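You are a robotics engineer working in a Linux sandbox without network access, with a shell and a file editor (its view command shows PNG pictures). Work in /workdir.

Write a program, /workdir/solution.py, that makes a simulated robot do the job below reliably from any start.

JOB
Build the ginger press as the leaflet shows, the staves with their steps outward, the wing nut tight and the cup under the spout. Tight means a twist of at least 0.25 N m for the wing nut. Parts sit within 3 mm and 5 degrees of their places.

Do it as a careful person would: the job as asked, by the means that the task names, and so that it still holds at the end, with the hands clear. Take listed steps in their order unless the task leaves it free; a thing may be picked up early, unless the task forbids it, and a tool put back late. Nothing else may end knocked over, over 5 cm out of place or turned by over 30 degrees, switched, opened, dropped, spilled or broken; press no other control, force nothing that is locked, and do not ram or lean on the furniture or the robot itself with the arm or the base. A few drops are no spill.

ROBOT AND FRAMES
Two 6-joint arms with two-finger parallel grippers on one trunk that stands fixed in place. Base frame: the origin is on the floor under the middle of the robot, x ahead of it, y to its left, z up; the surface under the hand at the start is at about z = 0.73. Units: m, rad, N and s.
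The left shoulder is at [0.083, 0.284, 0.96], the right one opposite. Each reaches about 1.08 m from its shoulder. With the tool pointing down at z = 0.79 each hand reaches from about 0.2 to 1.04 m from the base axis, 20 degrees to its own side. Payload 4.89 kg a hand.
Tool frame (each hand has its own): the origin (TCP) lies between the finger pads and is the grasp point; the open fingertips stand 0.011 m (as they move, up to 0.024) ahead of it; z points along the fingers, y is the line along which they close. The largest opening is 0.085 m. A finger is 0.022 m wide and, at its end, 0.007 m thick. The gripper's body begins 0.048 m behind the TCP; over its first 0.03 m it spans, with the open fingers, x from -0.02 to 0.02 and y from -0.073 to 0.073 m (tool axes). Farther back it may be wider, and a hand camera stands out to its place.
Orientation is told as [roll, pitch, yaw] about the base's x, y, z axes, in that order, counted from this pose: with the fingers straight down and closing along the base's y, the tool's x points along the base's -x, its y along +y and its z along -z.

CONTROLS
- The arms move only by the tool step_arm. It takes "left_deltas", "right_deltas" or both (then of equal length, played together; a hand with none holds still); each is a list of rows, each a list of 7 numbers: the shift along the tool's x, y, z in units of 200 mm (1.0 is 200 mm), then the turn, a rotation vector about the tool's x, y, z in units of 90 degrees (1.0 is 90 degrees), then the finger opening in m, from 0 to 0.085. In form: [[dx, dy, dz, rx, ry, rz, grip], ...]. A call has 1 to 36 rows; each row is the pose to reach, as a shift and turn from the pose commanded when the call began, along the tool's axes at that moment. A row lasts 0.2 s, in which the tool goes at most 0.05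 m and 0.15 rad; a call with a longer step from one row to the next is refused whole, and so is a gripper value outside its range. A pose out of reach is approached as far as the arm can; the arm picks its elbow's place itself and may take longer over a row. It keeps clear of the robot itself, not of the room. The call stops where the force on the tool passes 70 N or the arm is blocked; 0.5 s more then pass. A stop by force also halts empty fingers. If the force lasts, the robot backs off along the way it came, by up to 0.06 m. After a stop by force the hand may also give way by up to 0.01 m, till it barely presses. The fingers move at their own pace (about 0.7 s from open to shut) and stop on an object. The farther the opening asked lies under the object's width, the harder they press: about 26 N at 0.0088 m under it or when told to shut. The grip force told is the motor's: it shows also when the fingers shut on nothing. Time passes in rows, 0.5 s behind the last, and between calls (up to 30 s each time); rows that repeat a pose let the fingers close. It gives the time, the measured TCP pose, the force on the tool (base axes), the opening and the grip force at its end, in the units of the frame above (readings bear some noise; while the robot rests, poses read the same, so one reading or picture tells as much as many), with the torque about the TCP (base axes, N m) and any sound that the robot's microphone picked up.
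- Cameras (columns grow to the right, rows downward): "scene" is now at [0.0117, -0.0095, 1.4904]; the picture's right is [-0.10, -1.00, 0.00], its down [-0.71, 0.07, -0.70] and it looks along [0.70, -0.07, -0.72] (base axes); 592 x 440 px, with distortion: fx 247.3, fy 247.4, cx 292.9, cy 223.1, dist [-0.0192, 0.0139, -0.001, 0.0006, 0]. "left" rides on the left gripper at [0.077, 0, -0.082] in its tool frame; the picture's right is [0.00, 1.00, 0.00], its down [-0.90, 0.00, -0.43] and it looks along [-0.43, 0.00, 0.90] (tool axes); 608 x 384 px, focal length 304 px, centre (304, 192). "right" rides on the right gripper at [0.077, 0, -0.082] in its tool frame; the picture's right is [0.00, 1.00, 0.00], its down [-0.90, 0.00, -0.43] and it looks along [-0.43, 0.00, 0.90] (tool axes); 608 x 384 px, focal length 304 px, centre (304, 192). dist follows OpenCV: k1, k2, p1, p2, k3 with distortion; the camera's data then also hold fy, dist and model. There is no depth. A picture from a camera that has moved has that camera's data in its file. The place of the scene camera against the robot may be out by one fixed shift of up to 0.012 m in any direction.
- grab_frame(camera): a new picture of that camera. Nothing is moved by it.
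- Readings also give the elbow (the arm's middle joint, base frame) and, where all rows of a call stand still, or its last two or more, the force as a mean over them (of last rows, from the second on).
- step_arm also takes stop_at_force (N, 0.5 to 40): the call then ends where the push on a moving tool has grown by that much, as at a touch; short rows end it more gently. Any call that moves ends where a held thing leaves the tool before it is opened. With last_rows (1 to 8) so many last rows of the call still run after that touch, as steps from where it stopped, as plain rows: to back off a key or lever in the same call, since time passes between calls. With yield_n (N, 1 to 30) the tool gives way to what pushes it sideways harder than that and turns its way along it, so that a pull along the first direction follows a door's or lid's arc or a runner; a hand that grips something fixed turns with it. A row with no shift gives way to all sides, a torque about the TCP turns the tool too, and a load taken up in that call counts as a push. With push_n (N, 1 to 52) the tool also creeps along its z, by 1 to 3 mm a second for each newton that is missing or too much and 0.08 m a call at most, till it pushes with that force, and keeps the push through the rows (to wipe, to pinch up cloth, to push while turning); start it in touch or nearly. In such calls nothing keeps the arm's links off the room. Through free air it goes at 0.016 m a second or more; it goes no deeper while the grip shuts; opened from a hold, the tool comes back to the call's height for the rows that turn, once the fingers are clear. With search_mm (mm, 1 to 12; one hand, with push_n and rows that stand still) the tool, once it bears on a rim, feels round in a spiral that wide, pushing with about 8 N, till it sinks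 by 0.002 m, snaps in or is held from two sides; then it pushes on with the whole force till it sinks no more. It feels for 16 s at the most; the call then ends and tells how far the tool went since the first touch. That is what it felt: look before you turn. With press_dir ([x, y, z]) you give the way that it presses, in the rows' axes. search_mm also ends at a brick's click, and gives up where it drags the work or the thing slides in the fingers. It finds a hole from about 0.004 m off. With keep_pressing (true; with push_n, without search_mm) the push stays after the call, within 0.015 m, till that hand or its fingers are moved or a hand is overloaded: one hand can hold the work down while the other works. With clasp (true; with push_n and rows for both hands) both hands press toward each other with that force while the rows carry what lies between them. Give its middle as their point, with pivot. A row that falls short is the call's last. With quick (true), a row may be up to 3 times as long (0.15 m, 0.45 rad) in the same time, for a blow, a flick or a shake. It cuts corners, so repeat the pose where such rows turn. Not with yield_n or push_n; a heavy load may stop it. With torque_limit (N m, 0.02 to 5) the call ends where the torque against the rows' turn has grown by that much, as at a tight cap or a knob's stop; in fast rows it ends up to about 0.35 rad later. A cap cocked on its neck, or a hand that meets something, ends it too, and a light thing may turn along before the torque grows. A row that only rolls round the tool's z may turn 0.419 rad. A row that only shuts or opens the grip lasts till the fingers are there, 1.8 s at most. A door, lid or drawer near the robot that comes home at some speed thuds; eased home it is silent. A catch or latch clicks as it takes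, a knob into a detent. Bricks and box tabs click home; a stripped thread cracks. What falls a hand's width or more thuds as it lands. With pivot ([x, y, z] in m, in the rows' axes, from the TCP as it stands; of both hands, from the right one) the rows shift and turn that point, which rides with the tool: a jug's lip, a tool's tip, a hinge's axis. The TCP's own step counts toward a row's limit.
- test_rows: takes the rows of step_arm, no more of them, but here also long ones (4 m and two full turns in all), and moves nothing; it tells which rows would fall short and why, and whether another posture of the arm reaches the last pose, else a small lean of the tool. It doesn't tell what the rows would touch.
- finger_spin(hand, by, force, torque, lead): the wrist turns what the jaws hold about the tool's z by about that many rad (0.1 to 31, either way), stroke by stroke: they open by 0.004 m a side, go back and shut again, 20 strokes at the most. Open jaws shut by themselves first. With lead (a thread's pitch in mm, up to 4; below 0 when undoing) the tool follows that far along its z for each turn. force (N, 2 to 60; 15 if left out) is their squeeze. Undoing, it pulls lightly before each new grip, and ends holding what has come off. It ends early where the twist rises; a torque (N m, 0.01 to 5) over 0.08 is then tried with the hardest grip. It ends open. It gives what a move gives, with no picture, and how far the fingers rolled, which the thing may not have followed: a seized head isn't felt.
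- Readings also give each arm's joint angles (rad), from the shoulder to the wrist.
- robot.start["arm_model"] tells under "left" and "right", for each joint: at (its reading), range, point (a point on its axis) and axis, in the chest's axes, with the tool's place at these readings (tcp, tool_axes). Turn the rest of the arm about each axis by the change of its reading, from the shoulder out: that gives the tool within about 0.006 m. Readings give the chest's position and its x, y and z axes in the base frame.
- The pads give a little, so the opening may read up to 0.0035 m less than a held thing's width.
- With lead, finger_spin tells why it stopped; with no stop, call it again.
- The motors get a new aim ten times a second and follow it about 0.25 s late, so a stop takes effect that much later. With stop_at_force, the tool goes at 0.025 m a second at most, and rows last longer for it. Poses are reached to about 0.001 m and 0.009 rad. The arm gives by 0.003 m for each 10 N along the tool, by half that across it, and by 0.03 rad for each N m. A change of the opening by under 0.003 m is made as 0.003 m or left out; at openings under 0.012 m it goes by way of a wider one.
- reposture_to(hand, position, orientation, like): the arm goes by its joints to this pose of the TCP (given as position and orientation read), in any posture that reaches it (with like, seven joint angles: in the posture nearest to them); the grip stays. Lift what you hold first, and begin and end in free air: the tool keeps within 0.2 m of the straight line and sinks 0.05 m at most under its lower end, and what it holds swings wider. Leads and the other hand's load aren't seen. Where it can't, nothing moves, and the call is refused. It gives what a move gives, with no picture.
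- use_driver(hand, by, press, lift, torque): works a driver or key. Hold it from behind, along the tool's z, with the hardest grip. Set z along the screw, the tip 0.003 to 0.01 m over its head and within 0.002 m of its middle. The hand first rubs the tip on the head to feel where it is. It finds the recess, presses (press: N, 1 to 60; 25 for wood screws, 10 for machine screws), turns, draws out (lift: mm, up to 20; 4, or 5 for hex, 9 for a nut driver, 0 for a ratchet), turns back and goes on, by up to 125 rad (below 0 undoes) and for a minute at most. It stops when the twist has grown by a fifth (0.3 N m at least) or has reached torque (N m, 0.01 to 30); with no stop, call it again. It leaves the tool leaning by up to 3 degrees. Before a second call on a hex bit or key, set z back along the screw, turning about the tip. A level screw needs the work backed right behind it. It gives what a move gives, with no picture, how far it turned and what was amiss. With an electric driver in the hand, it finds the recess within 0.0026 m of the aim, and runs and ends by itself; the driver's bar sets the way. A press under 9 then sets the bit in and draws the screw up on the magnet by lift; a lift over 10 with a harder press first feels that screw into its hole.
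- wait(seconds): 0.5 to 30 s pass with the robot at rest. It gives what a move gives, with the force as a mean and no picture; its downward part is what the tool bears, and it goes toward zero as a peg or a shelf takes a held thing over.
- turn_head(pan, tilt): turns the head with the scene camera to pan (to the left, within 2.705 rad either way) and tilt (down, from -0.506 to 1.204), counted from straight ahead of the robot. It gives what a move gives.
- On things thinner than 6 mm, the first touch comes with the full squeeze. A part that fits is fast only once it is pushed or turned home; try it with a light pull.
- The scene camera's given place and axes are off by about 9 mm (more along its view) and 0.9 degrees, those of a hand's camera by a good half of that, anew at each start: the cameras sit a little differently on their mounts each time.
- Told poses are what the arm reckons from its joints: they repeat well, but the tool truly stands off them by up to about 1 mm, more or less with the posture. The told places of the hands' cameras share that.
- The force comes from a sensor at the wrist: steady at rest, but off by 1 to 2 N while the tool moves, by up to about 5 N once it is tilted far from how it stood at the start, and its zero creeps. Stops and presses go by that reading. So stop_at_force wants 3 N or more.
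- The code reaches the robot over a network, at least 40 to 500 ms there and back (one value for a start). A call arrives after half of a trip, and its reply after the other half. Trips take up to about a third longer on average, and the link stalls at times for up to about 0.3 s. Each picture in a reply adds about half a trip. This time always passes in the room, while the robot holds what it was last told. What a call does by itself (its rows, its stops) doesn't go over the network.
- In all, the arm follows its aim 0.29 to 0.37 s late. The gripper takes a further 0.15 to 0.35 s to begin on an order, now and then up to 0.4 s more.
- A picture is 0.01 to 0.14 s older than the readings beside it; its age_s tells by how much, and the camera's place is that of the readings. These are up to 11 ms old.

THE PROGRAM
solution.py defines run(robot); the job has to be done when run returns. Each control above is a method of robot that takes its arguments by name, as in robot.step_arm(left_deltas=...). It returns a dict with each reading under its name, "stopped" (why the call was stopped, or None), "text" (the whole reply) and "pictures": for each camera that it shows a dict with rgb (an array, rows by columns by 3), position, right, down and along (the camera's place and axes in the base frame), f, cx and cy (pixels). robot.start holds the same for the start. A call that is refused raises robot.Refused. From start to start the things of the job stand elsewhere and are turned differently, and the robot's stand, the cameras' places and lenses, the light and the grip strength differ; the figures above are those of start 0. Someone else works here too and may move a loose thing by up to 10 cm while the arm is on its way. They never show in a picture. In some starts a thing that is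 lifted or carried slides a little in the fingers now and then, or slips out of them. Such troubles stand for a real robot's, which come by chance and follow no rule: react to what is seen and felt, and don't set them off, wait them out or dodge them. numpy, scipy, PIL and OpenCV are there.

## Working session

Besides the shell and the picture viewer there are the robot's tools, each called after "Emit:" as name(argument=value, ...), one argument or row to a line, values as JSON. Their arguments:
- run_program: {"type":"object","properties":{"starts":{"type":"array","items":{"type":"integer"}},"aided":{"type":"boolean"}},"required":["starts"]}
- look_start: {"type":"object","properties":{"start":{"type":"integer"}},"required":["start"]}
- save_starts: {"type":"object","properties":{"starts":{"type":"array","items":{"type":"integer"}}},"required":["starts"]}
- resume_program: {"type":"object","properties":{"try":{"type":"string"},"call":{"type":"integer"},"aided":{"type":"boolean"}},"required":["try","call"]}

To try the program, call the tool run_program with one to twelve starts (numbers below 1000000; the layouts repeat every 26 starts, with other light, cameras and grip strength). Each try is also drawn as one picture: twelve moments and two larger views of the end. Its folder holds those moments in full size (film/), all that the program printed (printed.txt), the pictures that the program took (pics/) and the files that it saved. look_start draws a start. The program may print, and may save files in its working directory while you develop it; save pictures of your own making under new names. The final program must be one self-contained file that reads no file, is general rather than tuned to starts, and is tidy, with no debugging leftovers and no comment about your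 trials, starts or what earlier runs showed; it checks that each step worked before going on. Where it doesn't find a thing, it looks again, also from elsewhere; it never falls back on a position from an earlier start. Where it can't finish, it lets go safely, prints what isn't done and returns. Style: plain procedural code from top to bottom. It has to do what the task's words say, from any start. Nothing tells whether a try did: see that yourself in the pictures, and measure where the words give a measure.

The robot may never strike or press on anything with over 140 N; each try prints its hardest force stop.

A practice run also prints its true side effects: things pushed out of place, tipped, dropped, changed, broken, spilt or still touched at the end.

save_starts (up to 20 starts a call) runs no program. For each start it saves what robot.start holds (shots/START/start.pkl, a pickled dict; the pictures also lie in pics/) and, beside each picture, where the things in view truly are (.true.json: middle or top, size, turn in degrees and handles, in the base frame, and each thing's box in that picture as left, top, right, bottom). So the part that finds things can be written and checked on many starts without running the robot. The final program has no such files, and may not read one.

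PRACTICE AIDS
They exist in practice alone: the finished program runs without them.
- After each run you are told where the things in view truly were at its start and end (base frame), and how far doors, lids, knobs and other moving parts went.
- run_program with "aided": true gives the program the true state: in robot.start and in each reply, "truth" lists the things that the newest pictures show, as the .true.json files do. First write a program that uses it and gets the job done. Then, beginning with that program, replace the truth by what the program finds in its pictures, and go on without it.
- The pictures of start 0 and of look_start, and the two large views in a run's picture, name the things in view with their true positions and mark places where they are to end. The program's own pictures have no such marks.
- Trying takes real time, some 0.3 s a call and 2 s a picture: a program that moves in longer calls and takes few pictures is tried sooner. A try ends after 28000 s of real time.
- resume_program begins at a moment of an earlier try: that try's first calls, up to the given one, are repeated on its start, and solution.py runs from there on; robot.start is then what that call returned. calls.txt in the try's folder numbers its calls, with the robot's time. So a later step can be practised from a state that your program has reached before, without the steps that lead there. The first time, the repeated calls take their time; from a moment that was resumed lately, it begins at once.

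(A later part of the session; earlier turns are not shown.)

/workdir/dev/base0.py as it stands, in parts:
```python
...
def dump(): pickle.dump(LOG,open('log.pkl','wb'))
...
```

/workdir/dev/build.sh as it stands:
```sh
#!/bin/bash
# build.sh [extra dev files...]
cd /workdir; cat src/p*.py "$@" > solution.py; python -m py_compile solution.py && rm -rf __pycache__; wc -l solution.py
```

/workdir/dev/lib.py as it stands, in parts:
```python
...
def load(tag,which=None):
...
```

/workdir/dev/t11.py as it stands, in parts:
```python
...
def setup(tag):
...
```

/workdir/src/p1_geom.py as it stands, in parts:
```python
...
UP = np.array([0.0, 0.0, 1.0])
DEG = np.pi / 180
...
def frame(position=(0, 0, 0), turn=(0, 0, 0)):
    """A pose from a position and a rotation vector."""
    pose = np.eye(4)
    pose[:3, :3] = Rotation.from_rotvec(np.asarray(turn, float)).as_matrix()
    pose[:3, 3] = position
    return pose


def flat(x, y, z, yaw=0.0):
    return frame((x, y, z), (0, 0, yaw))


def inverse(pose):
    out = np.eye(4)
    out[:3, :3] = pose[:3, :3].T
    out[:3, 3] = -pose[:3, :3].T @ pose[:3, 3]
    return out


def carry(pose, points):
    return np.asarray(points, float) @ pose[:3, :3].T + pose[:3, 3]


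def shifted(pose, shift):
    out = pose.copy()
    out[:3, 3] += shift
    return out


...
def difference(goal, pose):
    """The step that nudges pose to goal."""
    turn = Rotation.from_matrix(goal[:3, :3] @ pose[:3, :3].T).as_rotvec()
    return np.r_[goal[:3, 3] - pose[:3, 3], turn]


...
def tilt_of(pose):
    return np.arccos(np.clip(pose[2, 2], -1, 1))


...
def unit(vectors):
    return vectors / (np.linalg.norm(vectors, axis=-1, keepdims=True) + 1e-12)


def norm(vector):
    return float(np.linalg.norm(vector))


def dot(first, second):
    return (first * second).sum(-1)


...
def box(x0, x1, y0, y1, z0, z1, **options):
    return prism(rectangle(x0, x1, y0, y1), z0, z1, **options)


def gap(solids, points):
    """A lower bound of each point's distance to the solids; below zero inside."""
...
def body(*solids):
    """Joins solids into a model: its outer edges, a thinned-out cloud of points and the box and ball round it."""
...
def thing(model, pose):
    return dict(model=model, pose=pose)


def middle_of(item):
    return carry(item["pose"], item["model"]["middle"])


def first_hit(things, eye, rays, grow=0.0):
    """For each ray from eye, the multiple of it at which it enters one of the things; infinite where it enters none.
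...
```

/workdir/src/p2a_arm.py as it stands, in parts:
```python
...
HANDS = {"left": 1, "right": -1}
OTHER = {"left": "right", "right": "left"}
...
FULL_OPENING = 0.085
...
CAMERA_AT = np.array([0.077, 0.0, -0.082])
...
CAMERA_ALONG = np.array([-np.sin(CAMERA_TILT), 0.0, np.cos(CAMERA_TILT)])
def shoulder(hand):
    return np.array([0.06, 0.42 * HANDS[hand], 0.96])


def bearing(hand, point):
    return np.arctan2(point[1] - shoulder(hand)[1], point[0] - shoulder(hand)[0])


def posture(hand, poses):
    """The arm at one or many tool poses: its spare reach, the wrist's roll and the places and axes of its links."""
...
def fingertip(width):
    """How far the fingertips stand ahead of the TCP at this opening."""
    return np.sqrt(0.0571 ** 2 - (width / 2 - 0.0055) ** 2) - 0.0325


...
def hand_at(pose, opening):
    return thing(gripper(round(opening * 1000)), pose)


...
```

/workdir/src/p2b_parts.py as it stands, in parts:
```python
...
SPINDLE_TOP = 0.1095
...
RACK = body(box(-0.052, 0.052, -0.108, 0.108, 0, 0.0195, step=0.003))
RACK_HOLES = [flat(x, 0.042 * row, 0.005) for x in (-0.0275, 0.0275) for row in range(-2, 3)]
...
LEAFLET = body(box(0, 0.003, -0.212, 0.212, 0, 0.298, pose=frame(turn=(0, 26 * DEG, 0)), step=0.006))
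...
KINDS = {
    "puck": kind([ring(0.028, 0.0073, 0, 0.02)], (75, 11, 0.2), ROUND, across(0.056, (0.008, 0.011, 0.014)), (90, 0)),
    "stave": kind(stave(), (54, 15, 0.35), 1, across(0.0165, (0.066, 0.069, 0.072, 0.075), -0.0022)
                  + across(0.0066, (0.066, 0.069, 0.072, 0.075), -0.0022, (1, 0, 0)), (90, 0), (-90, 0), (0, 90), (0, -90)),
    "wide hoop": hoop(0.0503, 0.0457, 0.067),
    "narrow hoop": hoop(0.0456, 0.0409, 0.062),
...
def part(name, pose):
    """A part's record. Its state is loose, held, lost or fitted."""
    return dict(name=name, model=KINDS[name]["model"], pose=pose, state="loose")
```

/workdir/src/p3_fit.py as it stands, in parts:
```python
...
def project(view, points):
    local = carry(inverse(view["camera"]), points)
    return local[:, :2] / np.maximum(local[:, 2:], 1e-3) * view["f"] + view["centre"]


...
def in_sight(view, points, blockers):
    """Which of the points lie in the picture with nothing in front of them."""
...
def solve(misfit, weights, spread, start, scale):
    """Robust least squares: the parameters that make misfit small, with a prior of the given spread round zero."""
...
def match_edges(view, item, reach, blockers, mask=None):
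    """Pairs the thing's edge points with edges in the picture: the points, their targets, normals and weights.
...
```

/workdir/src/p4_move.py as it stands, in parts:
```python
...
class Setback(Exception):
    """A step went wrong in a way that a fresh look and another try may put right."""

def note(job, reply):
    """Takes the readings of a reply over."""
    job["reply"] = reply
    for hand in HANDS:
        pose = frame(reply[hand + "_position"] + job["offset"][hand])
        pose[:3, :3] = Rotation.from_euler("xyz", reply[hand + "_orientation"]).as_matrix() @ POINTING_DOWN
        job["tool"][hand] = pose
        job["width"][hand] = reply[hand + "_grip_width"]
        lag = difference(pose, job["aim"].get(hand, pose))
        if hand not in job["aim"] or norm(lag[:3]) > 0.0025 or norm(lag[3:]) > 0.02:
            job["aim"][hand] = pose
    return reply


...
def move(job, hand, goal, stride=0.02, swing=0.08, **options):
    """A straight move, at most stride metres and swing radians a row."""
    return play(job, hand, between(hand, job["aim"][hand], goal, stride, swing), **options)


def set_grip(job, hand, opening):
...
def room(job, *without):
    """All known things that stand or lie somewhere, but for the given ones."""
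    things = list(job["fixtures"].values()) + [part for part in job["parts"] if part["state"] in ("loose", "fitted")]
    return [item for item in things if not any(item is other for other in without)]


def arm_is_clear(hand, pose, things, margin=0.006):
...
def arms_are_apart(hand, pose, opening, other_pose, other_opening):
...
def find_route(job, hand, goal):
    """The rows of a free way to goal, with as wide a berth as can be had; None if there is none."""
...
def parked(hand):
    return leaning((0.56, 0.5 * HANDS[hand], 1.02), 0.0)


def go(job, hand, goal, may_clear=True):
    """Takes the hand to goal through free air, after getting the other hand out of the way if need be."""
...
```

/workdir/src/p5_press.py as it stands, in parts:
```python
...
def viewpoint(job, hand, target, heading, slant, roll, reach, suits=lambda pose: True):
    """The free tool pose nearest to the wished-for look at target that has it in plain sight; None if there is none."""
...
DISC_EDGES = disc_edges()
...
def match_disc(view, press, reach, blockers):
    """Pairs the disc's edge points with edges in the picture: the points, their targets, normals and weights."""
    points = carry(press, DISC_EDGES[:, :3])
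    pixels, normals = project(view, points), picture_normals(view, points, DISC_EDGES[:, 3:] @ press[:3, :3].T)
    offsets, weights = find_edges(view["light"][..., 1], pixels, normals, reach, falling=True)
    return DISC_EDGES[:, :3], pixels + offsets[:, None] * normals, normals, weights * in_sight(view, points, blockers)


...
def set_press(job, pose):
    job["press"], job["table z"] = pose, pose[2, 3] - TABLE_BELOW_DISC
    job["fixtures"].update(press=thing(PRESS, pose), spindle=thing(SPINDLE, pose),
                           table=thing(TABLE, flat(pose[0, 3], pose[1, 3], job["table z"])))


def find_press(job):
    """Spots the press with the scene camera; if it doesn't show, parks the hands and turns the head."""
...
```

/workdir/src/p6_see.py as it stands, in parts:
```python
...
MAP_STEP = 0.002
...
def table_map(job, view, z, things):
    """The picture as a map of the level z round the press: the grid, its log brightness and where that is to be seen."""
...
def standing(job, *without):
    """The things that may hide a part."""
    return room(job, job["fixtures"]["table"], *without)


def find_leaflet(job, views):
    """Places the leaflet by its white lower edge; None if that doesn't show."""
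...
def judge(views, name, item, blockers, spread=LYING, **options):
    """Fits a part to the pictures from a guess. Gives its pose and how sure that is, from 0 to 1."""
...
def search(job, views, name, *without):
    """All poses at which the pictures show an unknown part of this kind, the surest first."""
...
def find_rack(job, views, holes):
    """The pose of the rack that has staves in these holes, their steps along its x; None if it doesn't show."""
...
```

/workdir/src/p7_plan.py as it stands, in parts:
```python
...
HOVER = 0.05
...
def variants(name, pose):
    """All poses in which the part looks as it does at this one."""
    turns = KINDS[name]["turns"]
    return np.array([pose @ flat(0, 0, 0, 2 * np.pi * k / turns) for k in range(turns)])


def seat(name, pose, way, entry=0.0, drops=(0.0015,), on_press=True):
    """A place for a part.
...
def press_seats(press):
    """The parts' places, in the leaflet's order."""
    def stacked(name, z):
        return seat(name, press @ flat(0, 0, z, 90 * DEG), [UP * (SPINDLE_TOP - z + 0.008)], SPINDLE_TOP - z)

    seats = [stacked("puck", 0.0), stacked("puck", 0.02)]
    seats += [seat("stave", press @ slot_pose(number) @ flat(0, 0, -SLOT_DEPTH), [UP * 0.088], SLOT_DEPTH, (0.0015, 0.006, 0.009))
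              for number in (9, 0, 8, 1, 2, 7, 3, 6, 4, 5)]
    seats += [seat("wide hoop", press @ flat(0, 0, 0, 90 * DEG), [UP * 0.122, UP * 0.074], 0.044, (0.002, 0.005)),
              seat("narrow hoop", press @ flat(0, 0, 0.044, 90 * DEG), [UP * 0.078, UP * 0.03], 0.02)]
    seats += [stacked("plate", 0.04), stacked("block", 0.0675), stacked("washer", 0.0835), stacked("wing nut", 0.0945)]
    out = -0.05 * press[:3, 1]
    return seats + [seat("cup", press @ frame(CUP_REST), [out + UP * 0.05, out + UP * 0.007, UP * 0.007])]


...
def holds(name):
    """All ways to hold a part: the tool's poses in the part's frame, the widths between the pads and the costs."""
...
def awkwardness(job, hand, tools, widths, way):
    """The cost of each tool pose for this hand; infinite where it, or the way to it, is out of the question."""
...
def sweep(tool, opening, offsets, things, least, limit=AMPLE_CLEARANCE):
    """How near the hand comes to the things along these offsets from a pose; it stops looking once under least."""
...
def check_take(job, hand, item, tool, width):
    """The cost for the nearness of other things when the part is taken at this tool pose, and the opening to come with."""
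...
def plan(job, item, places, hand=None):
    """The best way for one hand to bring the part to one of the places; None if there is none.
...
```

```bash
cd /workdir; python - <<'E'
p='src/p7_plan.py'; s=open(p).read()
s=s.replace("(0.0015, 0.006, 0.009))","(0.0015, 0.006, 0.0085, 0.0105))")
s=s.replace('''        return seat(name, press @ flat(0, 0, z, 90 * DEG), [UP * (SPINDLE_TOP - z + 0.008)], SPINDLE_TOP - z)''','''        return seat(name, press @ flat(0, 0, z, 90 * DEG), [UP * (SPINDLE_TOP - z + 0.008)], SPINDLE_TOP - z, (0.0015, 0.006))''')
s+='''

def bare_spots(job, item):
    """A few spots near both hands where the table is bare and there is room round the part, the handiest first."""
    grid, bare = job["bare table"]
    spots = grid[::12, ::12][bare[::12, ::12]]
    spots = spots[spots[:, 0] > job["press"][0, 3] - 0.2]
    points = np.vstack([carry(other["pose"], other["model"]["points"][::5]) for other in standing(job)])
    free = np.array([np.hypot(*(points - spot)[:, :2].T).min() for spot in spots]) - item["model"]["radius"]
    far = np.max([np.linalg.norm(spots - shoulder(hand), axis=1) for hand in HANDS], axis=0)
    costs = 5 * np.maximum(far - 0.85, 0) + 25 * np.maximum(0.05 - free, 0)
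    chosen = []
    for k in np.argsort(costs):
        if free[k] > 0.015 and len(chosen) < 6 and all(norm(spots[k] - spot) > 0.07 for spot, _ in chosen):
            chosen.append((spots[k], costs[k]))
    return chosen


def table_seats(job, item, rest):
    """Places on the table for the part to lie in this way."""
    turns = KINDS[item["name"]]["turns"] if rest[2, 2] > 0.99 else 1
    return [dict(seat(item["name"], flat(*spot, yaw) @ rest, [UP * 0.04], on_press=False), cost=cost)
            for spot, cost in bare_spots(job, item) for yaw in np.arange(0, 360 / turns, 30) * DEG]


def set_down(job, item, hand=None):
    """A plan that puts the part on the table, as nearly upright as can be; None if there is none."""
    for rest in sorted(KINDS[item["name"]]["rests"], key=tilt_of):
        places = table_seats(job, item, rest)
        step = plan(job, item, places, hand) if places else None
        if step is not None:
            return step
    return None
'''
open(p,'w').write(s)

p='src/p6_see.py'; s=open(p).read()
s+='''

def bare_table(job, views):
    """A grid on the table and a mask of its points that have nothing but bare table round them in some picture."""
    disc, bare = np.uint8(np.hypot(*np.mgrid[-22:23, -22:23]) < 22.5), 0
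    for view in views:
        grid, brightness, free = table_map(job, view, job["table z"], [job["fixtures"]["press"]])
        smooth = cv2.GaussianBlur(brightness, (0, 0), 1.5)
        even = (np.hypot(*np.gradient(smooth)) < 0.025) & (np.abs(smooth - np.median(smooth[free > 0])) < 0.45)
        bare = bare | cv2.erode(np.uint8(even * free), disc, borderValue=0)
    return grid, bare > 0


def survey(job, hand, twist=0.0):
    """Pictures of this hand's half of the table; twist turns the viewpoints, to see it from elsewhere."""
    (x, y), side, views = job["press"][:2, 3], HANDS[hand], []
    for spot, heading, slant, roll, reach in (((x + 0.15, y), -65, 30, -45, 0.42), ((x + 0.1, 0.36 * side), 0, 15, 0, 0.4),
                                              ((x - 0.12, 0.36 * side), 0, 5, 0, 0.4), ((x - 0.15, 0.06 * side), -20, 10, 0, 0.36)):
        pose = viewpoint(job, hand, np.array([*spot, job["table z"]]), heading * DEG * side + twist,
                         slant * DEG + abs(twist) / 3, roll * DEG * side, reach)
        if pose is not None:
            go(job, hand, pose)
            views.append(take_view(job, hand))
    return views


def lost_parts(job):
    return [item for item in job["parts"] if item["state"] == "lost"]


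def take_stock(job, views):
    """Checks the loose parts against new pictures, and looks in them for the lost ones."""
    racked = [item for item in job["parts"] if "hole" in item]
    rack = find_rack(job, views, [item["hole"] for item in racked]) if any("hole" in item for item in lost_parts(job)) else None
    if rack is not None:
        job["fixtures"]["rack"] = thing(RACK, rack)
        for item in racked:
            item.update(pose=rack @ RACK_HOLES[item["hole"]], state="loose")
    for item in job["parts"]:
        if item["state"] == "loose" and "hole" not in item:
            things = standing(job, item)
            showing = [view for view in views if in_sight(view, carry(item["pose"], item["model"]["points"]), things).mean() > 0.8]
            if showing and judge(showing, item["name"], item, things)[1] < 0.35:
                item["state"] = "lost"
    for name in KINDS:
        missing = [item for item in lost_parts(job) if item["name"] == name and "hole" not in item]
        for item, pose in zip(missing, search(job, views, name) if missing else ()):
            item.update(pose=pose, state="loose")


def look_for_lost(job):
    """Looks for the lost parts: first round where they were last, then over the whole table and from other sides."""
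    for item in lost_parts(job):
        for turn in (0, 50 * DEG) if item["pose"] is not None else ():
            if item["state"] == "lost":
                spot = np.array([*middle_of(item)[:2], job["table z"] + 0.02])
                hand = "left" if spot[1] > 0 else "right"
                pose = viewpoint(job, hand, spot, bearing(hand, spot) - turn * HANDS[hand], 15 * DEG + turn / 3, 0.0, 0.33)
                if pose is not None:
                    go(job, hand, pose)
                    take_stock(job, [take_view(job, hand)])
    for twist in (0, 40 * DEG, -40 * DEG):
        for hand in HANDS:
            if lost_parts(job):
                take_stock(job, survey(job, hand, twist))
    if lost_parts(job):
        raise Unfinished("not found: " + ", ".join(sorted({item["name"] for item in lost_parts(job)})))


def get_bearings(job):
    """Finds the press, calibrates both hand cameras on it and finds the leaflet, the rack and all parts."""
    find_press(job)
    ahead = flat(job["press"][0, 3], 0, job["table z"])
    job["fixtures"].update(unexplored=thing(body(box(-0.4, 0.4, -0.8, 0.8, 0, 0.09, step=1)), ahead),
                           leaflet=thing(body(box(0.18, 0.4, -0.8, 0.8, 0, 0.3, step=1)), ahead))
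    views = []
    for hand in HANDS:
        calibrate(job, hand, first=not views)
        views += survey(job, hand)
    unexplored, leaflet = job["fixtures"].pop("unexplored"), find_leaflet(job, views)
    if leaflet is not None:
        job["fixtures"]["leaflet"] = thing(LEAFLET, leaflet)
    job["bare table"] = bare_table(job, views)
    take_stock(job, views)
    look_for_lost(job)
'''
s=s.replace('    unexplored, leaflet = job["fixtures"].pop("unexplored"), find_leaflet(job, views)\n','    del job["fixtures"]["unexplored"]\n    leaflet = find_leaflet(job, views)\n')
open(p,'w').write(s)
p='src/p4_move.py'; s=open(p).read()
s=s.replace('''def note(job, reply):''','''class Unfinished(Exception):
    """The job can't be finished."""


def note(job, reply):''')
open(p,'w').write(s)
E
cat > src/p8_handle.py <<'E'


# ---------------------------------------------------------------- taking and putting

SQUEEZE = {"puck": 0.004, "cup": 0.004}
IN_HAND = (0.003, 0.0007, 0.003, 0.02, 0.1, 0.02)
FEELERS = [np.zeros(3)] + [radius * np.array([np.cos(angle), np.sin(angle), 0])
                           for radius, count in ((0.0012, 4), (0.0024, 6)) for angle in np.arange(count) * 2 * np.pi / count]


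def settle(job, hand, goal, point):
    """Moves to goal and trims the aim until this point of the tool truly stands where it should."""
    aim = goal
    for _ in range(3):
        stopped = move(job, hand, aim, stride=0.012, swing=0.06)
        if stopped:
            raise Setback(stopped)
        miss = carry(goal, point) - carry(job["tool"][hand], point)
        if np.abs(miss[:2]).max() < 0.0006:
            break
        aim = shifted(aim, 0.8 * miss)
    return aim


def take(job, item, step):
    """Picks the part up, after a last look at it from just above."""
    hand, own_turn = step["hand"], inverse(item["pose"]) @ step["start"]
    job["grip"][hand] = step["opening"]
    go(job, hand, shifted(step["start"] @ step["grasp"], UP * HOVER))
    pose, sureness = judge([take_view(job, hand)], item["name"], item, standing(job, item))
    moved = difference(pose, item["pose"])
    say("  seen", item["name"], round(sureness, 2), (moved[:3] * 1000).round(1), (moved[3:] / DEG).round(1))
    if sureness < 0.4:
        item.update(state="lost", misses=item.get("misses", 0) + 1)
        if item["misses"] > 1:
            item.pop("hole", None)
        raise Setback("the %s isn't where it was" % item["name"])
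    item["pose"] = pose
    if norm(moved[:3]) > 0.004:
        raise Setback("the %s has shifted" % item["name"])
    tool = pose @ own_turn @ step["grasp"]
    aim = settle(job, hand, shifted(tool, UP * 0.025), np.zeros(3))
    stopped = move(job, hand, shifted(aim, -UP * 0.025), stride=0.004, stop_at_force=7)
    if stopped and job["tool"][hand][2, 3] > tool[2, 3] + 0.002:
        raise Setback("the fingers met something over the %s" % item["name"])
    width = set_grip(job, hand, step["width"] - SQUEEZE.get(item["name"], 0.012))
    say("  grip", round(step["width"] * 1000, 1), round(width * 1000, 1), job["reply"][hand + "_gripper_force"], job["reply"][hand + "_ft_force"], (difference(job["tool"][hand], tool)[:3] * 1000).round(1))
    if not -0.0045 < width - step["width"] < 0.0025:
        set_grip(job, hand, step["opening"])
        raise Setback("the fingers didn't close on the %s as they should" % item["name"])
    item.pop("hole", None)
    item.update({"state": "held", "in hand": inverse(step["grasp"]), "width": step["width"], "pose": pose @ own_turn})
    job["load"][hand] = item
    stopped = move(job, hand, shifted(job["aim"][hand], UP * HOVER), stride=0.01)
    if stopped:
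        raise Setback(stopped)


def post_observer(job, hand, target, tools):
    """Brings the other hand's camera to where it sees the target from another side than this hand's does at tools[0]."""
    other, opening = OTHER[hand], job["width"][hand] + 0.02
    own_view = unit(carry(tools[0], CAMERA_AT) - target)
    job["grip"][other] = FULL_OPENING

    def suits(pose):
        eye = carry(pose, CAMERA_AT)
        return (norm(target - eye) < 0.34 and unit(target - eye) @ pose[:3, :3] @ CAMERA_ALONG > 0.96
                and abs(unit(eye - target) @ own_view) < 0.8 and unit(eye - target)[2] < 0.8
                and np.isinf(first_hit([hand_at(tools[0], job["width"][hand])], eye, (target - eye)[None], 0.004)[0])
                and all(arms_are_apart(other, pose, FULL_OPENING, tool, min(opening, FULL_OPENING)) for tool in tools))

    if suits(job["aim"][other]) and job["width"][other] > 0.08:
        return
    pose = viewpoint(job, other, target, bearing(other, target) - 22 * DEG * HANDS[other], 55 * DEG, 0.0, 0.23, suits)
    if pose is None or find_route(job, other, pose) is None:
        say("  no observer")
        pose = parked(other)
    go(job, other, pose, may_clear=False)


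def anchored(job, view, things):
    """The view with its camera shifted a little, so that the disc and the spindle show where they stand."""
    press, shift = job["press"], np.zeros(3)
    covers = [item for item in things if "name" in item]
    open_rims = np.ones(len(DISC_EDGES), bool)
    for item in covers:
        open_rims &= gap(item["model"]["solids"], carry(inverse(item["pose"]) @ press, DISC_EDGES[:, :3])) > 0.002
    for reach in (3, 2):
        moved = dict(view, camera=shifted(view["camera"], shift))
        *disc, weights = match_disc(moved, press, reach, covers + [job["fixtures"]["spindle"]])
        points, targets, normals, weights = (np.concatenate(pair) for pair in zip(
            (*disc, weights * open_rims), match_edges(moved, job["fixtures"]["spindle"], reach, covers)))
        shift = solve(lambda x: dot(project(view, carry(press, points) - x) - targets, normals), weights, [0.0007] * 3, shift, 0.5)
    say("    anchor", view["hand"], (shift * 1000).round(1), round(weights.sum()))
    return dict(view, camera=shifted(view["camera"], shift))


def views_of(job, item, hands, on_press):
    """New pictures from those of the hands that have the part in view."""
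    views = []
    for hand in hands:
        tool = job["tool"][hand]
        if unit(middle_of(item) - carry(tool, CAMERA_AT)) @ tool[:3, :3] @ CAMERA_ALONG > 0.75:
            view = take_view(job, hand)
            views.append(anchored(job, view, standing(job, item) + [item]) if on_press else view)
    return views


def measure_load(job, hand, on_press):
    """Finds out from pictures how the part lies in the hand."""
    item, tool = job["load"][hand], job["tool"][hand]
    item["pose"] = tool @ item["in hand"]
    views = views_of(job, item, HANDS if on_press else [hand], on_press)
    pads = tool @ frame((0, 0, fingertip(item["width"]) - 0.007))
    pose, sureness = judge(views, item["name"], item, standing(job), IN_HAND, axes=pads)
    change = difference(inverse(pads) @ pose @ inverse(item["pose"]) @ pads, np.eye(4))
    say("  in hand", len(views), round(sureness, 2), (change[:3] * 1000).round(1), (change[3:] / DEG).round(1), "foot", (difference(pose, item["pose"])[:3] * 1000).round(1))
    if sureness < 0.35:
        raise Setback("the %s wasn't made out in the hand" % item["name"])
    item.update({"pose": pose, "in hand": inverse(tool) @ pose})


def line_up(job, step, offset):
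    """Holds the part at this offset from its goal, going by pictures of it."""
    hand, item = step["hand"], job["load"][step["hand"]]
    for _ in range(4):
        measure_load(job, hand, step["place"]["on_press"])
        miss = difference(shifted(step["goal"], offset), item["pose"])
        move(job, hand, tool_for(job, step, offset), stride=0.01, swing=0.05)
        if norm(miss[:3]) < 0.003 and norm(miss[3:]) < 2.5 * DEG:
            return
    raise Setback("the %s doesn't keep still in the hand" % item["name"])


def tool_for(job, step, offset):
    return shifted(step["goal"], offset) @ inverse(job["load"][step["hand"]]["in hand"])


def height_over_goal(job, step):
    return (job["tool"][step["hand"]] @ job["load"][step["hand"]]["in hand"])[2, 3] - step["goal"][2, 3]


def insert(job, step):
    """Lowers the part into its place; where it bears on the rim of the opening, it tries a little to each side."""
    hand, entry, drop = step["hand"], step["place"]["entry"], step["drop"]
    foot = job["load"][hand]["in hand"][:3, 3]
    if height_over_goal(job, step) > entry + 0.012:
        stopped = move(job, hand, tool_for(job, step, UP * (entry + 0.007)), stride=0.005, stop_at_force=5)
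        if stopped:
            raise Setback("the %s met something on its way down" % step["place"]["name"])
    for feeler in FEELERS if entry else ():
        aim = settle(job, hand, tool_for(job, step, UP * (entry + 0.003) + feeler), foot)
        depth = entry + 0.003 - max(drop, entry - 0.006)
        stopped = move(job, hand, shifted(aim, -UP * depth), stride=0.0015, stop_at_force=4)
        say("  entry", (feeler * 1000).round(1), "off", ((carry(job["tool"][hand], foot) - step["goal"][:3, 3]) * 1000).round(1), bool(stopped), job["reply"][hand + "_ft_force"])
        if not stopped or height_over_goal(job, step) < entry - 0.003:
            break
        move(job, hand, aim)
    else:
        if entry:
            raise Setback("the %s doesn't go into its place" % step["place"]["name"])
    rest = height_over_goal(job, step) - drop
    if rest > 0.001:
        stopped = move(job, hand, shifted(job["aim"][hand], -UP * rest), stride=0.004, stop_at_force=6)
        say("  down", round(height_over_goal(job, step) * 1000, 1), bool(stopped), job["reply"][hand + "_ft_force"])
        if stopped and height_over_goal(job, step) > max(step["place"]["drops"]) + 0.003:
            raise Setback("the %s sticks on its way down" % step["place"]["name"])


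def put(job, step):
    """Puts the held part in its place, lets go and draws back."""
    hand, place, item = step["hand"], step["place"], job["load"][step["hand"]]
    way = place["way"]
    if place["on_press"]:
        post_observer(job, hand, step["goal"][:3, 3] + way[0], [tool_for(job, step, offset) for offset in way + [np.zeros(3)]])
    go(job, hand, tool_for(job, step, way[0]))
    line_up(job, step, way[0])
    for offset in way[1:]:
        if move(job, hand, tool_for(job, step, offset), stride=0.005, stop_at_force=5):
            raise Setback("the %s met something on its way" % item["name"])
        line_up(job, step, offset)
    insert(job, step)
    back = [tool_for(job, step, offset) for offset in way[::-1]]
    set_grip(job, hand, step["release"])
    job["load"][hand] = None
    item.update(pose=step["goal"], state="loose")
    for pose in back:
        move(job, hand, pose, stride=0.012)


def is_seated(job, item, hand):
    """Whether pictures show the part in the place where it was put."""
    views = views_of(job, item, HANDS, True)
    pose, sureness = judge(views, item["name"], item, standing(job, item), (0.002, 0.002, 0.003, 0.03, 0.03, 0.05))
    miss = difference(pose, item["pose"])
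    say("  seated", len(views), round(sureness, 2), (miss[:3] * 1000).round(1), (miss[3:] / DEG).round(1))
    return True
E
cat > src/p9_run.py <<'E'


# ---------------------------------------------------------------- the job

def recover(job):
    """After a setback: sets down what a hand still holds and lifts both hands into free air."""
    raise Unfinished("no recovery yet")


def fit(job, place):
    """Brings a part of the right kind to its place, by way of the table where one grip won't do."""
    name = place["name"]
    for _ in range(10):
        try:
            look_for_lost(job)
            loose = sorted((item for item in job["parts"] if item["name"] == name and item["state"] == "loose"),
                           key=lambda item: ("hole" in item, item["pose"][0, 3]))
            steps = [(plan(job, item, [place]), item) for item in loose[:3]]
            step, item = min(steps, key=lambda entry: entry[0]["cost"] if entry[0] else np.inf)
            if step is None or (name == "wing nut" and tilt_of(item["pose"]) > 0.3):
                step = set_down(job, item)
            if step is None:
                raise Unfinished("no way to take the " + name)
            say(name, "t=%d" % job["reply"]["clock"], "call", job["robot"].n, "press" if step["place"]["on_press"] else ("table", step["goal"][:3, 3].round(3).tolist()), describe(step))
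            job["tag"] = name
            if name == "wing nut" and step["place"]["on_press"]:
                raise Unfinished("nut is next")
            take(job, item, step)
            put(job, step)
            if step["place"]["on_press"] and is_seated(job, item, step["hand"]):
                item["state"] = "fitted"
                return
        except Setback as setback:
            say("SETBACK", setback)
            print(setback)
            if any(job["load"].values()):
                recover(job)
    raise Unfinished("the %s couldn't be put in its place" % name)


def new_job(robot):
    job = dict(robot=robot, tool={}, width={}, aim={}, fixtures={}, grip=dict.fromkeys(HANDS, FULL_OPENING),
               offset={hand: np.zeros(3) for hand in HANDS}, mount={hand: np.eye(4) for hand in HANDS},
               zoom=dict.fromkeys(HANDS, 1.0), load=dict.fromkeys(HANDS))
    job["table z"] = 0.73
    job["parts"] = [dict(part("stave", None), state="lost", hole=hole) for hole in range(len(RACK_HOLES))]
    job["parts"] += [dict(part(name, None), state="lost") for name in ["puck", *KINDS] if name != "stave"]
    note(job, robot.start)
    return job


def run(robot):
    job = new_job(robot)
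    try:
        get_bearings(job)
        for place in press_seats(job["press"]):
            fit(job, place)
    except (Setback, Unfinished) as reason:
        print("Not finished:", reason)
        say("UNFINISHED", reason)
E
cat > dev/dbg.py <<'E'


import pickle as _pk, time as _tm, traceback as _tb
_N=[0]; _TRUTH=[None]
def say(*a):
    with open('out.txt','a') as f: print(*[np.round(x,4).tolist() if isinstance(x,(np.ndarray,float)) else x for x in a],file=f)
class Spy:
    def __init__(s,r): s.r=r; s.Refused=r.Refused; s.start=r.start; s.n=0
    def __getattr__(s,k):
        def f(**kw):
            out=getattr(s.r,k)(**kw); s.n+=1
            if k=='grab_frame': _TRUTH[0]=out.get('truth')
            else:
                t=out['text']; extra=[l for l in t.split('\n') if any(w in l for w in ('thud','click','crack','short','sound','heard'))]
                if out.get('stopped') or extra: say('   #',s.n,k,'STOP '+str(out['stopped'])[:150] if out.get('stopped') else '',' | '.join(extra)[:200])
            return out
        return f
def describe(st):
    T0=st['start']@st['grasp']; T1=st['goal']@st['grasp']; h=st['hand']; tip=carry(st['grasp'],(0,0,fingertip(st['width'])-.004))
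    return '%s c=%.2f w=%.1f at %s lean %d/%d up%d sp %d/%d roll %d/%d op %.1f drop %.1f rel %.1f'%(h[0],st['cost'],st['width']*1e3,(tip*1e3).round().astype(int).tolist(),np.arccos(min(1,-T0[2,2]))/DEG+.5,np.arccos(min(1,-T1[2,2]))/DEG+.5,T1[2,0]>0.01,posture(h,T0)['spare']*1e3,posture(h,T1)['spare']*1e3,posture(h,T0)['roll']/DEG,posture(h,T1)['roll']/DEG,st['opening']*1e3,st['drop']*1e3,st['release']*1e3)
def _state(job):
    return dict(tool=dict(job['tool']),aim=dict(job['aim']),grip=dict(job['grip']),width=dict(job['width']),press=job.get('press'),clock=job['reply']['clock'],tag=job.get('tag'),call=job['robot'].n,
                parts=[{k:x for k,x in p.items() if k!='model'} for p in job['parts']],fixtures={k:x['pose'] for k,x in job['fixtures'].items()},offset=dict(job['offset']),mount=dict(job['mount']),zoom=dict(job['zoom']))
_take_view=take_view
def take_view(job,hand):
    v=_take_view(job,hand); v['n']=_N[0]; _N[0]+=1
    with open('views.pkl','ab') as f:
        _pk.dump(dict(_state(job),n=v['n'],hand=hand,told=v['told'],camera=v['camera'],f=v['f'],told_f=v['told_f'],centre=v['centre'],rgb=cv2.imencode('.png',v['rgb'].astype(np.uint8))[1],truth=_TRUTH[0]),f)
    if job.get('tag') not in ('cal','survey'): say('    v%d'%v['n'],hand[0],'call',job['robot'].n)
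    return v
_survey=survey; _calibrate=calibrate; _fit=fit; _run=run
def survey(job,*a,**k):
    t=job.get('tag'); job['tag']='survey'; out=_survey(job,*a,**k); job['tag']=t; return out
def calibrate(job,*a,**k):
    job['tag']='cal'; return _calibrate(job,*a,**k)
def fit(job,place):
    with open('states.pkl','ab') as f: _pk.dump(dict(_state(job),bare=np.packbits(job['bare table'][1]),grid=(job['bare table'][0][0,0],job['bare table'][1].shape),place=place['name']),f)
    return _fit(job,place)
def run(robot):
    try: _run(Spy(robot))
    except Exception: say(_tb.format_exc())
E
cat >> dev/lib.py <<'E'
def say(*a): print(*[np.round(x,4).tolist() if isinstance(x,(np.ndarray,float)) else x for x in a])
def job_of(v):
    job=dict(parts=[dict(p,model=KINDS[p['name']]['model']) for p in v['parts']],fixtures={},tool=v['tool'],aim=v.get('aim'),grip=v.get('grip'),width=v['width'],offset=v['offset'],mount=v['mount'],zoom=v['zoom'],load=dict.fromkeys(HANDS))
    set_press(job,v['press'])
    for k,m in (('rack',RACK),('leaflet',LEAFLET)):
        if k in v['fixtures']: job['fixtures'][k]=thing(m,v['fixtures'][k])
    return job
E
dev/build.sh dev/dbg.py; python - <<'E'
exec(open('/workdir/dev/t11.py').read().split("if __name__")[0])
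job=setup('011_start3'); vs=load('011_start3',['survey']); job['bare table']=bare_table(job,vs)
cv2.imwrite('view/b.png',job['bare table'][1][::-1,::-1].astype(np.uint8)*255)
for n in ('plate','wing nut','narrow hoop'):
    it=[p for p in job['parts'] if p['name']==n][0]; t=time.time(); print(bare_spots(job,it)); st=set_down(job,it); print(n,st and (describe(st),st['goal'][:3,3],tilt_of(st['goal'])),time.time()-t)
E
```

```text
1677 solution.py
[(array([ 0.68753527, -0.128     ,  0.72948905]), np.float64(0.21148622694617691)), (array([0.68753527, 0.136     , 0.72948905]), np.float64(0.49317293462973355)), (array([0.92753527, 0.16      , 0.72948905]), np.float64(1.093577323225921)), (array([ 0.80753527, -0.224     ,  0.72948905]), np.float64(1.1477282395898967)), (array([ 0.68753527, -0.44      ,  0.72948905]), np.float64(1.2756296497292774)), (array([0.92753527, 0.232     , 0.72948905]), np.float64(1.3225523344427053))]
plate ('r c=6.44 w=34.0 at [ 0.  0. 24.] lean 60/60 camup 1 spare 7/37 roll -127/28 open 52.0 drop 1.5 rel 52.0', array([ 0.68753527, -0.128     ,  0.72948905]), np.float64(0.0)) 10.836063861846924
[(array([ 0.68753527, -0.128     ,  0.72948905]), np.float64(0.17389733089379183)), (array([0.68753527, 0.136     , 0.72948905]), np.float64(0.45558403857734847)), (array([0.92753527, 0.16      , 0.72948905]), np.float64(1.093577323225921)), (array([ 0.80753527, -0.224     ,  0.72948905]), np.float64(1.1101393435375115)), (array([ 0.68753527, -0.44      ,  0.72948905]), np.float64(1.2380407536768923)), (array([0.92753527, 0.232     , 0.72948905]), np.float64(1.2971991679850752))]
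wing nut ('r c=4.54 w=57.4 at [ 0.  0. 19.] lean 30/60 camup 1 spare 20/216 roll -150/85 open 75.4 drop 1.5 rel 75.4', array([ 0.68753527, -0.128     ,  0.72948905]), np.float64(0.0)) 0.2404792308807373
[(array([ 0.68753527, -0.128     ,  0.72948905]), np.float64(0.9396556563117532)), (array([ 0.68753527, -0.488     ,  0.72948905]), np.float64(1.387818316442499)), (array([0.68753527, 0.496     , 0.72948905]), np.float64(1.420078956171122)), (array([0.95153527, 0.184     , 0.72948905]), np.float64(1.5109974416597767)), (array([ 0.68753527, -0.56      ,  0.72948905]), np.float64(1.681559269636825)), (array([0.68753527, 0.568     , 0.72948905]), np.float64(1.7146454520964278))]
narrow hoop ('l c=1.89 w=6.2 at [30. 30.  8.] lean 0/0 camup 0 spare 40/111 roll 29/13 open 24.2 drop 1.5 rel 24.2', array([ 0.68753527, -0.128     ,  0.72948905]), np.float64(0.0)) 0.7161002159118652
```

View /workdir/view/b.png

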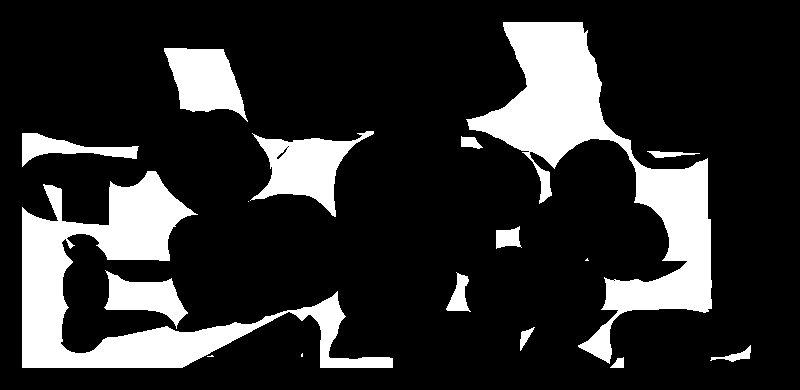

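```bash
cd /workdir; python - <<'E'
p='src/p6_see.py'; s=open(p).read()
old=s[s.index("def bare_table"):s.index("def survey")]
new='''def bare_table(job, views):
    """Spots in front of and beside the press that have nothing round them but bare table and known things."""
    seen, strange = 0, 0
    for view in views:
        grid, brightness, free = table_map(job, view, job["table z"], standing(job))
        seen, strange = seen + free, strange + free * (np.abs(brightness - np.median(brightness[free > 0])) > 0.7)
    clutter = cv2.morphologyEx(np.uint8(strange > 0.7 * seen), cv2.MORPH_OPEN, np.ones((9, 9)))
    bare = cv2.distanceTransform(1 - clutter, cv2.DIST_L2, 3) * MAP_STEP > 0.06
    bare &= (np.abs(grid[..., 0] - job["press"][0, 3] + 0.05) < 0.145) & (np.abs(grid[..., 1]) < 0.36)
    return grid[4::10, ::10][bare[4::10, ::10]]


'''
s=s.replace(old,new).replace('''    job["bare table"] = bare_table(job, views)
    take_stock(job, views)
    look_for_lost(job)
''','''    take_stock(job, views)
    look_for_lost(job)
    job["bare spots"] = bare_table(job, views)
''')
open(p,'w').write(s)
p='src/p7_plan.py'; s=open(p).read()
s=s.replace('''    grid, bare = job["bare table"]
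    spots = grid[::12, ::12][bare[::12, ::12]]
    spots = spots[spots[:, 0] > job["press"][0, 3] - 0.2]
''','''    spots = job["bare spots"]
''').replace("def bare_spots(","def handy_spots(").replace("in bare_spots(","in handy_spots(")
open(p,'w').write(s)
p='dev/dbg.py'; s=open(p).read()
s=s.replace("bare=np.packbits(job['bare table'][1]),grid=(job['bare table'][0][0,0],job['bare table'][1].shape)","bare=job['bare spots']")
open(p,'w').write(s)
E
python - <<'E'
exec(open('/workdir/dev/t11.py').read().split("if __name__")[0])
job=setup('011_start3'); vs=load('011_start3',['survey']); job['bare spots']=bare_table(job,vs); print(len(job['bare spots']))
it=[p for p in job['parts'] if p['name']=='plate'][0]
G,W,C=holds('plate'); S=variants('plate',it['pose']); T=S[:,None]@G
for h in HANDS:
    A=awkwardness(job,h,T,W,UP*.05); res={}
    for i,j in zip(*np.nonzero(np.isfinite(A))):
        if C[j]>.75 or abs(carry(G[j],(0,0,fingertip(W[j])-.004))[0])>.003: continue
        t=T[i,j]; lean=round(np.arccos(min(1,-t[2,2]))/DEG); 
        if W[j]>.04 or abs(carry(G[j],(0,0,fingertip(W[j])-.004))[2]-.0245)>.001: continue
        c=check_take(job,h,it,t,W[j])[0]
        near={k:round(sweep(t,.052,[np.zeros(3),UP*.05],[x],-1)*1e3,1) for k,x in list(job['fixtures'].items())+[('self',it)]}
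        print(h,lean,'up',t[2,0]>0,'dir',round(np.arctan2(t[1,2],t[0,2])/DEG),'spare',round(posture(h,t)['spare']*1e3),round(c,2),{k:v for k,v in near.items() if v<6},arm_is_clear(h,t,room(job,it)))
E
```

```text
540
left 60 up False dir -4 spare 11 inf {'press': np.float64(-26.0), 'spindle': np.float64(-20.8), 'table': np.float64(-9.7), 'self': np.float64(2.4)} False
left 60 up False dir -4 spare 13 inf {'press': np.float64(-26.3), 'spindle': np.float64(-20.8), 'table': np.float64(-9.4), 'self': np.float64(2.8)} False
left 45 up False dir -4 spare 7 inf {'press': np.float64(-25.4), 'spindle': np.float64(-12.8), 'self': np.float64(3.4)} False
left 45 up True dir -49 spare 12 inf {'press': np.float64(-11.1), 'self': np.float64(3.4)} True
left 60 up True dir -49 spare 20 inf {'press': np.float64(-23.3), 'spindle': np.float64(3.8), 'self': np.float64(2.8)} False
left 60 up False dir -49 spare 17 inf {'press': np.float64(-22.4), 'spindle': np.float64(5.4), 'table': np.float64(-9.5), 'self': np.float64(2.4)} False
left 60 up False dir -49 spare 20 inf {'press': np.float64(-23.3), 'spindle': np.float64(3.8), 'table': np.float64(-9.2), 'self': np.float64(2.8)} False
left 45 up False dir -49 spare 12 inf {'press': np.float64(-11.1), 'self': np.float64(3.4)} True
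left 60 up False dir -34 spare 29 inf {'press': np.float64(-26.9), 'spindle': np.float64(-1.4), 'table': np.float64(-9.6), 'self': np.float64(2.4)} False
left 60 up False dir -34 spare 32 inf {'press': np.float64(-28.0), 'spindle': np.float64(-1.4), 'table': np.float64(-9.3), 'self': np.float64(2.8)} False
left 45 up False dir -34 spare 22 inf {'press': np.float64(-16.6), 'spindle': np.float64(-1.0), 'self': np.float64(3.4)} False
left 60 up False dir -19 spare 27 inf {'press': np.float64(-23.5), 'spindle': np.float64(-29.1), 'table': np.float64(-9.6), 'self': np.float64(2.4)} False
left 60 up False dir -19 spare 30 inf {'press': np.float64(-23.2), 'spindle': np.float64(-30.9), 'table': np.float64(-9.3), 'self': np.float64(2.8)} False
left 45 up False dir -19 spare 20 inf {'press': np.float64(-22.0), 'spindle': np.float64(-16.5), 'self': np.float64(3.4)} False
right 60 up False dir -4 spare 35 inf {'press': np.float64(-26.0), 'spindle': np.float64(-20.8), 'table': np.float64(-9.7), 'self': np.float64(2.4)} False
right 60 up False dir -4 spare 38 inf {'press': np.float64(-26.3), 'spindle': np.float64(-20.8), 'table': np.float64(-9.4), 'self': np.float64(2.8)} False
right 45 up False dir -4 spare 34 inf {'press': np.float64(-25.4), 'spindle': np.float64(-12.8), 'self': np.float64(3.4)} False
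right 60 up False dir 11 spare 54 inf {'press': np.float64(-26.0), 'table': np.float64(-9.8), 'self': np.float64(2.4)} False
right 60 up False dir 11 spare 57 inf {'press': np.float64(-25.9), 'table': np.float64(-9.5), 'self': np.float64(2.8)} False
right 45 up False dir 11 spare 49 inf {'press': np.float64(-16.6), 'self': np.float64(3.4)} True
right 30 up False dir 12 spare 16 inf {'press': np.float64(-10.4), 'self': np.float64(5.0)} True
right 60 up False dir 26 spare 60 inf {'press': np.float64(-15.4), 'table': np.float64(-9.8), 'self': np.float64(2.4)} False
right 60 up False dir 26 spare 63 inf {'press': np.float64(-15.7), 'table': np.float64(-9.5), 'self': np.float64(2.8)} False
right 45 up False dir 26 spare 53 inf {'press': np.float64(-12.9), 'self': np.float64(3.4)} True
right 30 up False dir 27 spare 19 inf {'press': np.float64(-6.2), 'self': np.float64(5.0)} True
right 60 up False dir 41 spare 51 inf {'press': np.float64(-13.3), 'table': np.float64(-9.9), 'self': np.float64(2.4)} False
right 60 up False dir 41 spare 54 inf {'press': np.float64(-12.9), 'table': np.float64(-9.6), 'self': np.float64(2.8)} False
right 45 up False dir 41 spare 46 inf {'press': np.float64(-12.0), 'self': np.float64(3.4)} True
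right 30 up False dir 41 spare 13 inf {'press': np.float64(-5.2), 'self': np.float64(5.0)} True
right 60 up False dir 56 spare 32 inf {'press': np.float64(-5.1), 'table': np.float64(-9.9), 'self': np.float64(2.4)} True
right 60 up False dir 56 spare 34 inf {'press': np.float64(-2.9), 'table': np.float64(-9.6), 'self': np.float64(2.8)} True
right 45 up False dir 56 spare 29 inf {'press': np.float64(-2.7), 'self': np.float64(3.4)} True
right 60 up False dir 71 spare 7 inf {'table': np.float64(-9.7), 'self': np.float64(2.8)} True
right 45 up True dir -19 spare 9 inf {'press': np.float64(-8.3), 'spindle': np.float64(-16.5), 'self': np.float64(3.4)} False
right 60 up True dir -19 spare 8 inf {'press': np.float64(-23.3), 'spindle': np.float64(-30.9), 'self': np.float64(2.8)} False
right 30 up True dir 41 spare 13 inf {'press': np.float64(-5.2), 'self': np.float64(5.0)} True
right 45 up True dir 41 spare 46 inf {'press': np.float64(-12.0), 'self': np.float64(3.4)} True
right 45 up True dir 56 spare 29 inf {'press': np.float64(-2.7), 'self': np.float64(3.4)} True
right 60 up True dir 56 spare 34 inf {'press': np.float64(-2.3), 'self': np.float64(2.8)} True
right 60 up True dir 71 spare 7 0.0 {'self': np.float64(2.8)} True
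right 60 up False dir -19 spare 8 inf {'press': np.float64(-23.2), 'spindle': np.float64(-30.9), 'table': np.float64(-9.3), 'self': np.float64(2.8)} False
right 45 up False dir -19 spare 9 inf {'press': np.float64(-22.0), 'spindle': np.float64(-16.5), 'self': np.float64(3.4)} False
```

```bash
cd /workdir; dev/build.sh dev/dbg.py
```

```text
1676 solution.py
```

Emit:
run_program(
  starts=[10,3],
  aided=true,
)

```text
start 10: the program ran to its end; ended at 649 s after 309 calls; force stops 0; side effects: press hoop is still touched; picture: runs/012_start10/film.png
truly, at the start (base frame, m): stave middle [0.68, 0.344, 0.774], turned -4.0 degrees; stave middle [0.677, 0.302, 0.774], turned -4.0 degrees; stave middle [0.674, 0.26, 0.774], turned -4.0 degrees; stave middle [0.671, 0.218, 0.774], turned -4.0 degrees; stave middle [0.668, 0.176, 0.774], turned -4.0 degrees; stave middle [0.735, 0.34, 0.774], turned -4.0 degrees; stave middle [0.732, 0.298, 0.774], turned -4.0 degrees; stave middle [0.729, 0.256, 0.774], turned -4.0 degrees; stave middle [0.726, 0.214, 0.774], turned -4.0 degrees; stave middle [0.723, 0.172, 0.774], turned -4.0 degrees; wide hoop middle [0.687, 0.054, 0.737], turned 175.0 degrees; narrow hoop middle [0.926, 0.196, 0.737], turned -62.0 degrees; puck of grated ginger middle [1.025, -0.245, 0.74], turned 105.0 degrees; puck of grated ginger middle [0.64, -0.177, 0.74], turned -6.0 degrees; pressing plate middle [0.972, -0.136, 0.744], turned -24.0 degrees; pressing block middle [0.753, -0.24, 0.738], turned 116.0 degrees
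truly, at the end (base frame, m): stave middle [0.861, 0.017, 0.835], turned 36.0 degrees; stave middle [0.842, 0.031, 0.835], turned 72.0 degrees; stave middle [0.841, -0.041, 0.835], turned -72.0 degrees; stave middle [0.861, -0.027, 0.835], turned -36.0 degrees; stave middle [0.868, -0.005, 0.835], turned 0.0 degrees; stave middle [0.799, 0.017, 0.835], turned 144.0 degrees; stave middle [0.792, -0.005, 0.835], turned 180.0 degrees; stave middle [0.8, -0.027, 0.835], turned -144.0 degrees; stave middle [0.818, 0.031, 0.835], turned 109.0 degrees; stave middle [0.818, -0.041, 0.835], turned -108.0 degrees; wide hoop middle [0.83, -0.005, 0.939], turned 180.0 degrees; narrow hoop middle [0.926, 0.196, 0.737], turned -62.0 degrees; puck of grated ginger middle [0.829, -0.004, 0.82], turned 114.0 degrees; puck of grated ginger middle [0.83, -0.004, 0.84], turned -3.0 degrees; pressing plate middle [0.972, -0.136, 0.744], turned -24.0 degrees; pressing block middle [0.753, -0.24, 0.738], turned 116.0 degrees
the wide hoop wasn't made out in the hand
Not finished: no recovery yet

start 3: the program ran to its end; ended at 209 s after 88 calls; force stops 0; side effects: none; picture: runs/012_start3/film.png
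truly, at the start (base frame, m): stave middle [0.727, 0.357, 0.774], turned 14.0 degrees; stave middle [0.737, 0.316, 0.774], turned 14.0 degrees; stave middle [0.747, 0.276, 0.774], turned 14.0 degrees; stave middle [0.757, 0.235, 0.774], turned 14.0 degrees; stave middle [0.767, 0.194, 0.774], turned 14.0 degrees; stave middle [0.78, 0.37, 0.774], turned 14.0 degrees; stave middle [0.79, 0.33, 0.774], turned 14.0 degrees; stave middle [0.8, 0.289, 0.774], turned 14.0 degrees; stave middle [0.81, 0.248, 0.774], turned 14.0 degrees; stave middle [0.82, 0.207, 0.774], turned 14.0 degrees; wide hoop middle [0.722, 0.002, 0.737], turned 17.0 degrees; narrow hoop middle [0.972, 0.369, 0.737], turned -7.0 degrees; puck of grated ginger middle [0.929, -0.397, 0.74], turned 70.0 degrees; puck of grated ginger middle [0.919, -0.201, 0.74], turned 136.0 degrees; pressing plate middle [1.012, -0.038, 0.744], turned -76.0 degrees; pressing block middle [0.813, -0.456, 0.738], turned -65.0 degrees
truly, at the end (base frame, m): 
the puck isn't where it was
the puck isn't where it was
the puck isn't where it was
stopped in row 7 (right hand): the held thing left the tool; the commanded pose is now the measured one
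Not finished: no recovery yet
```

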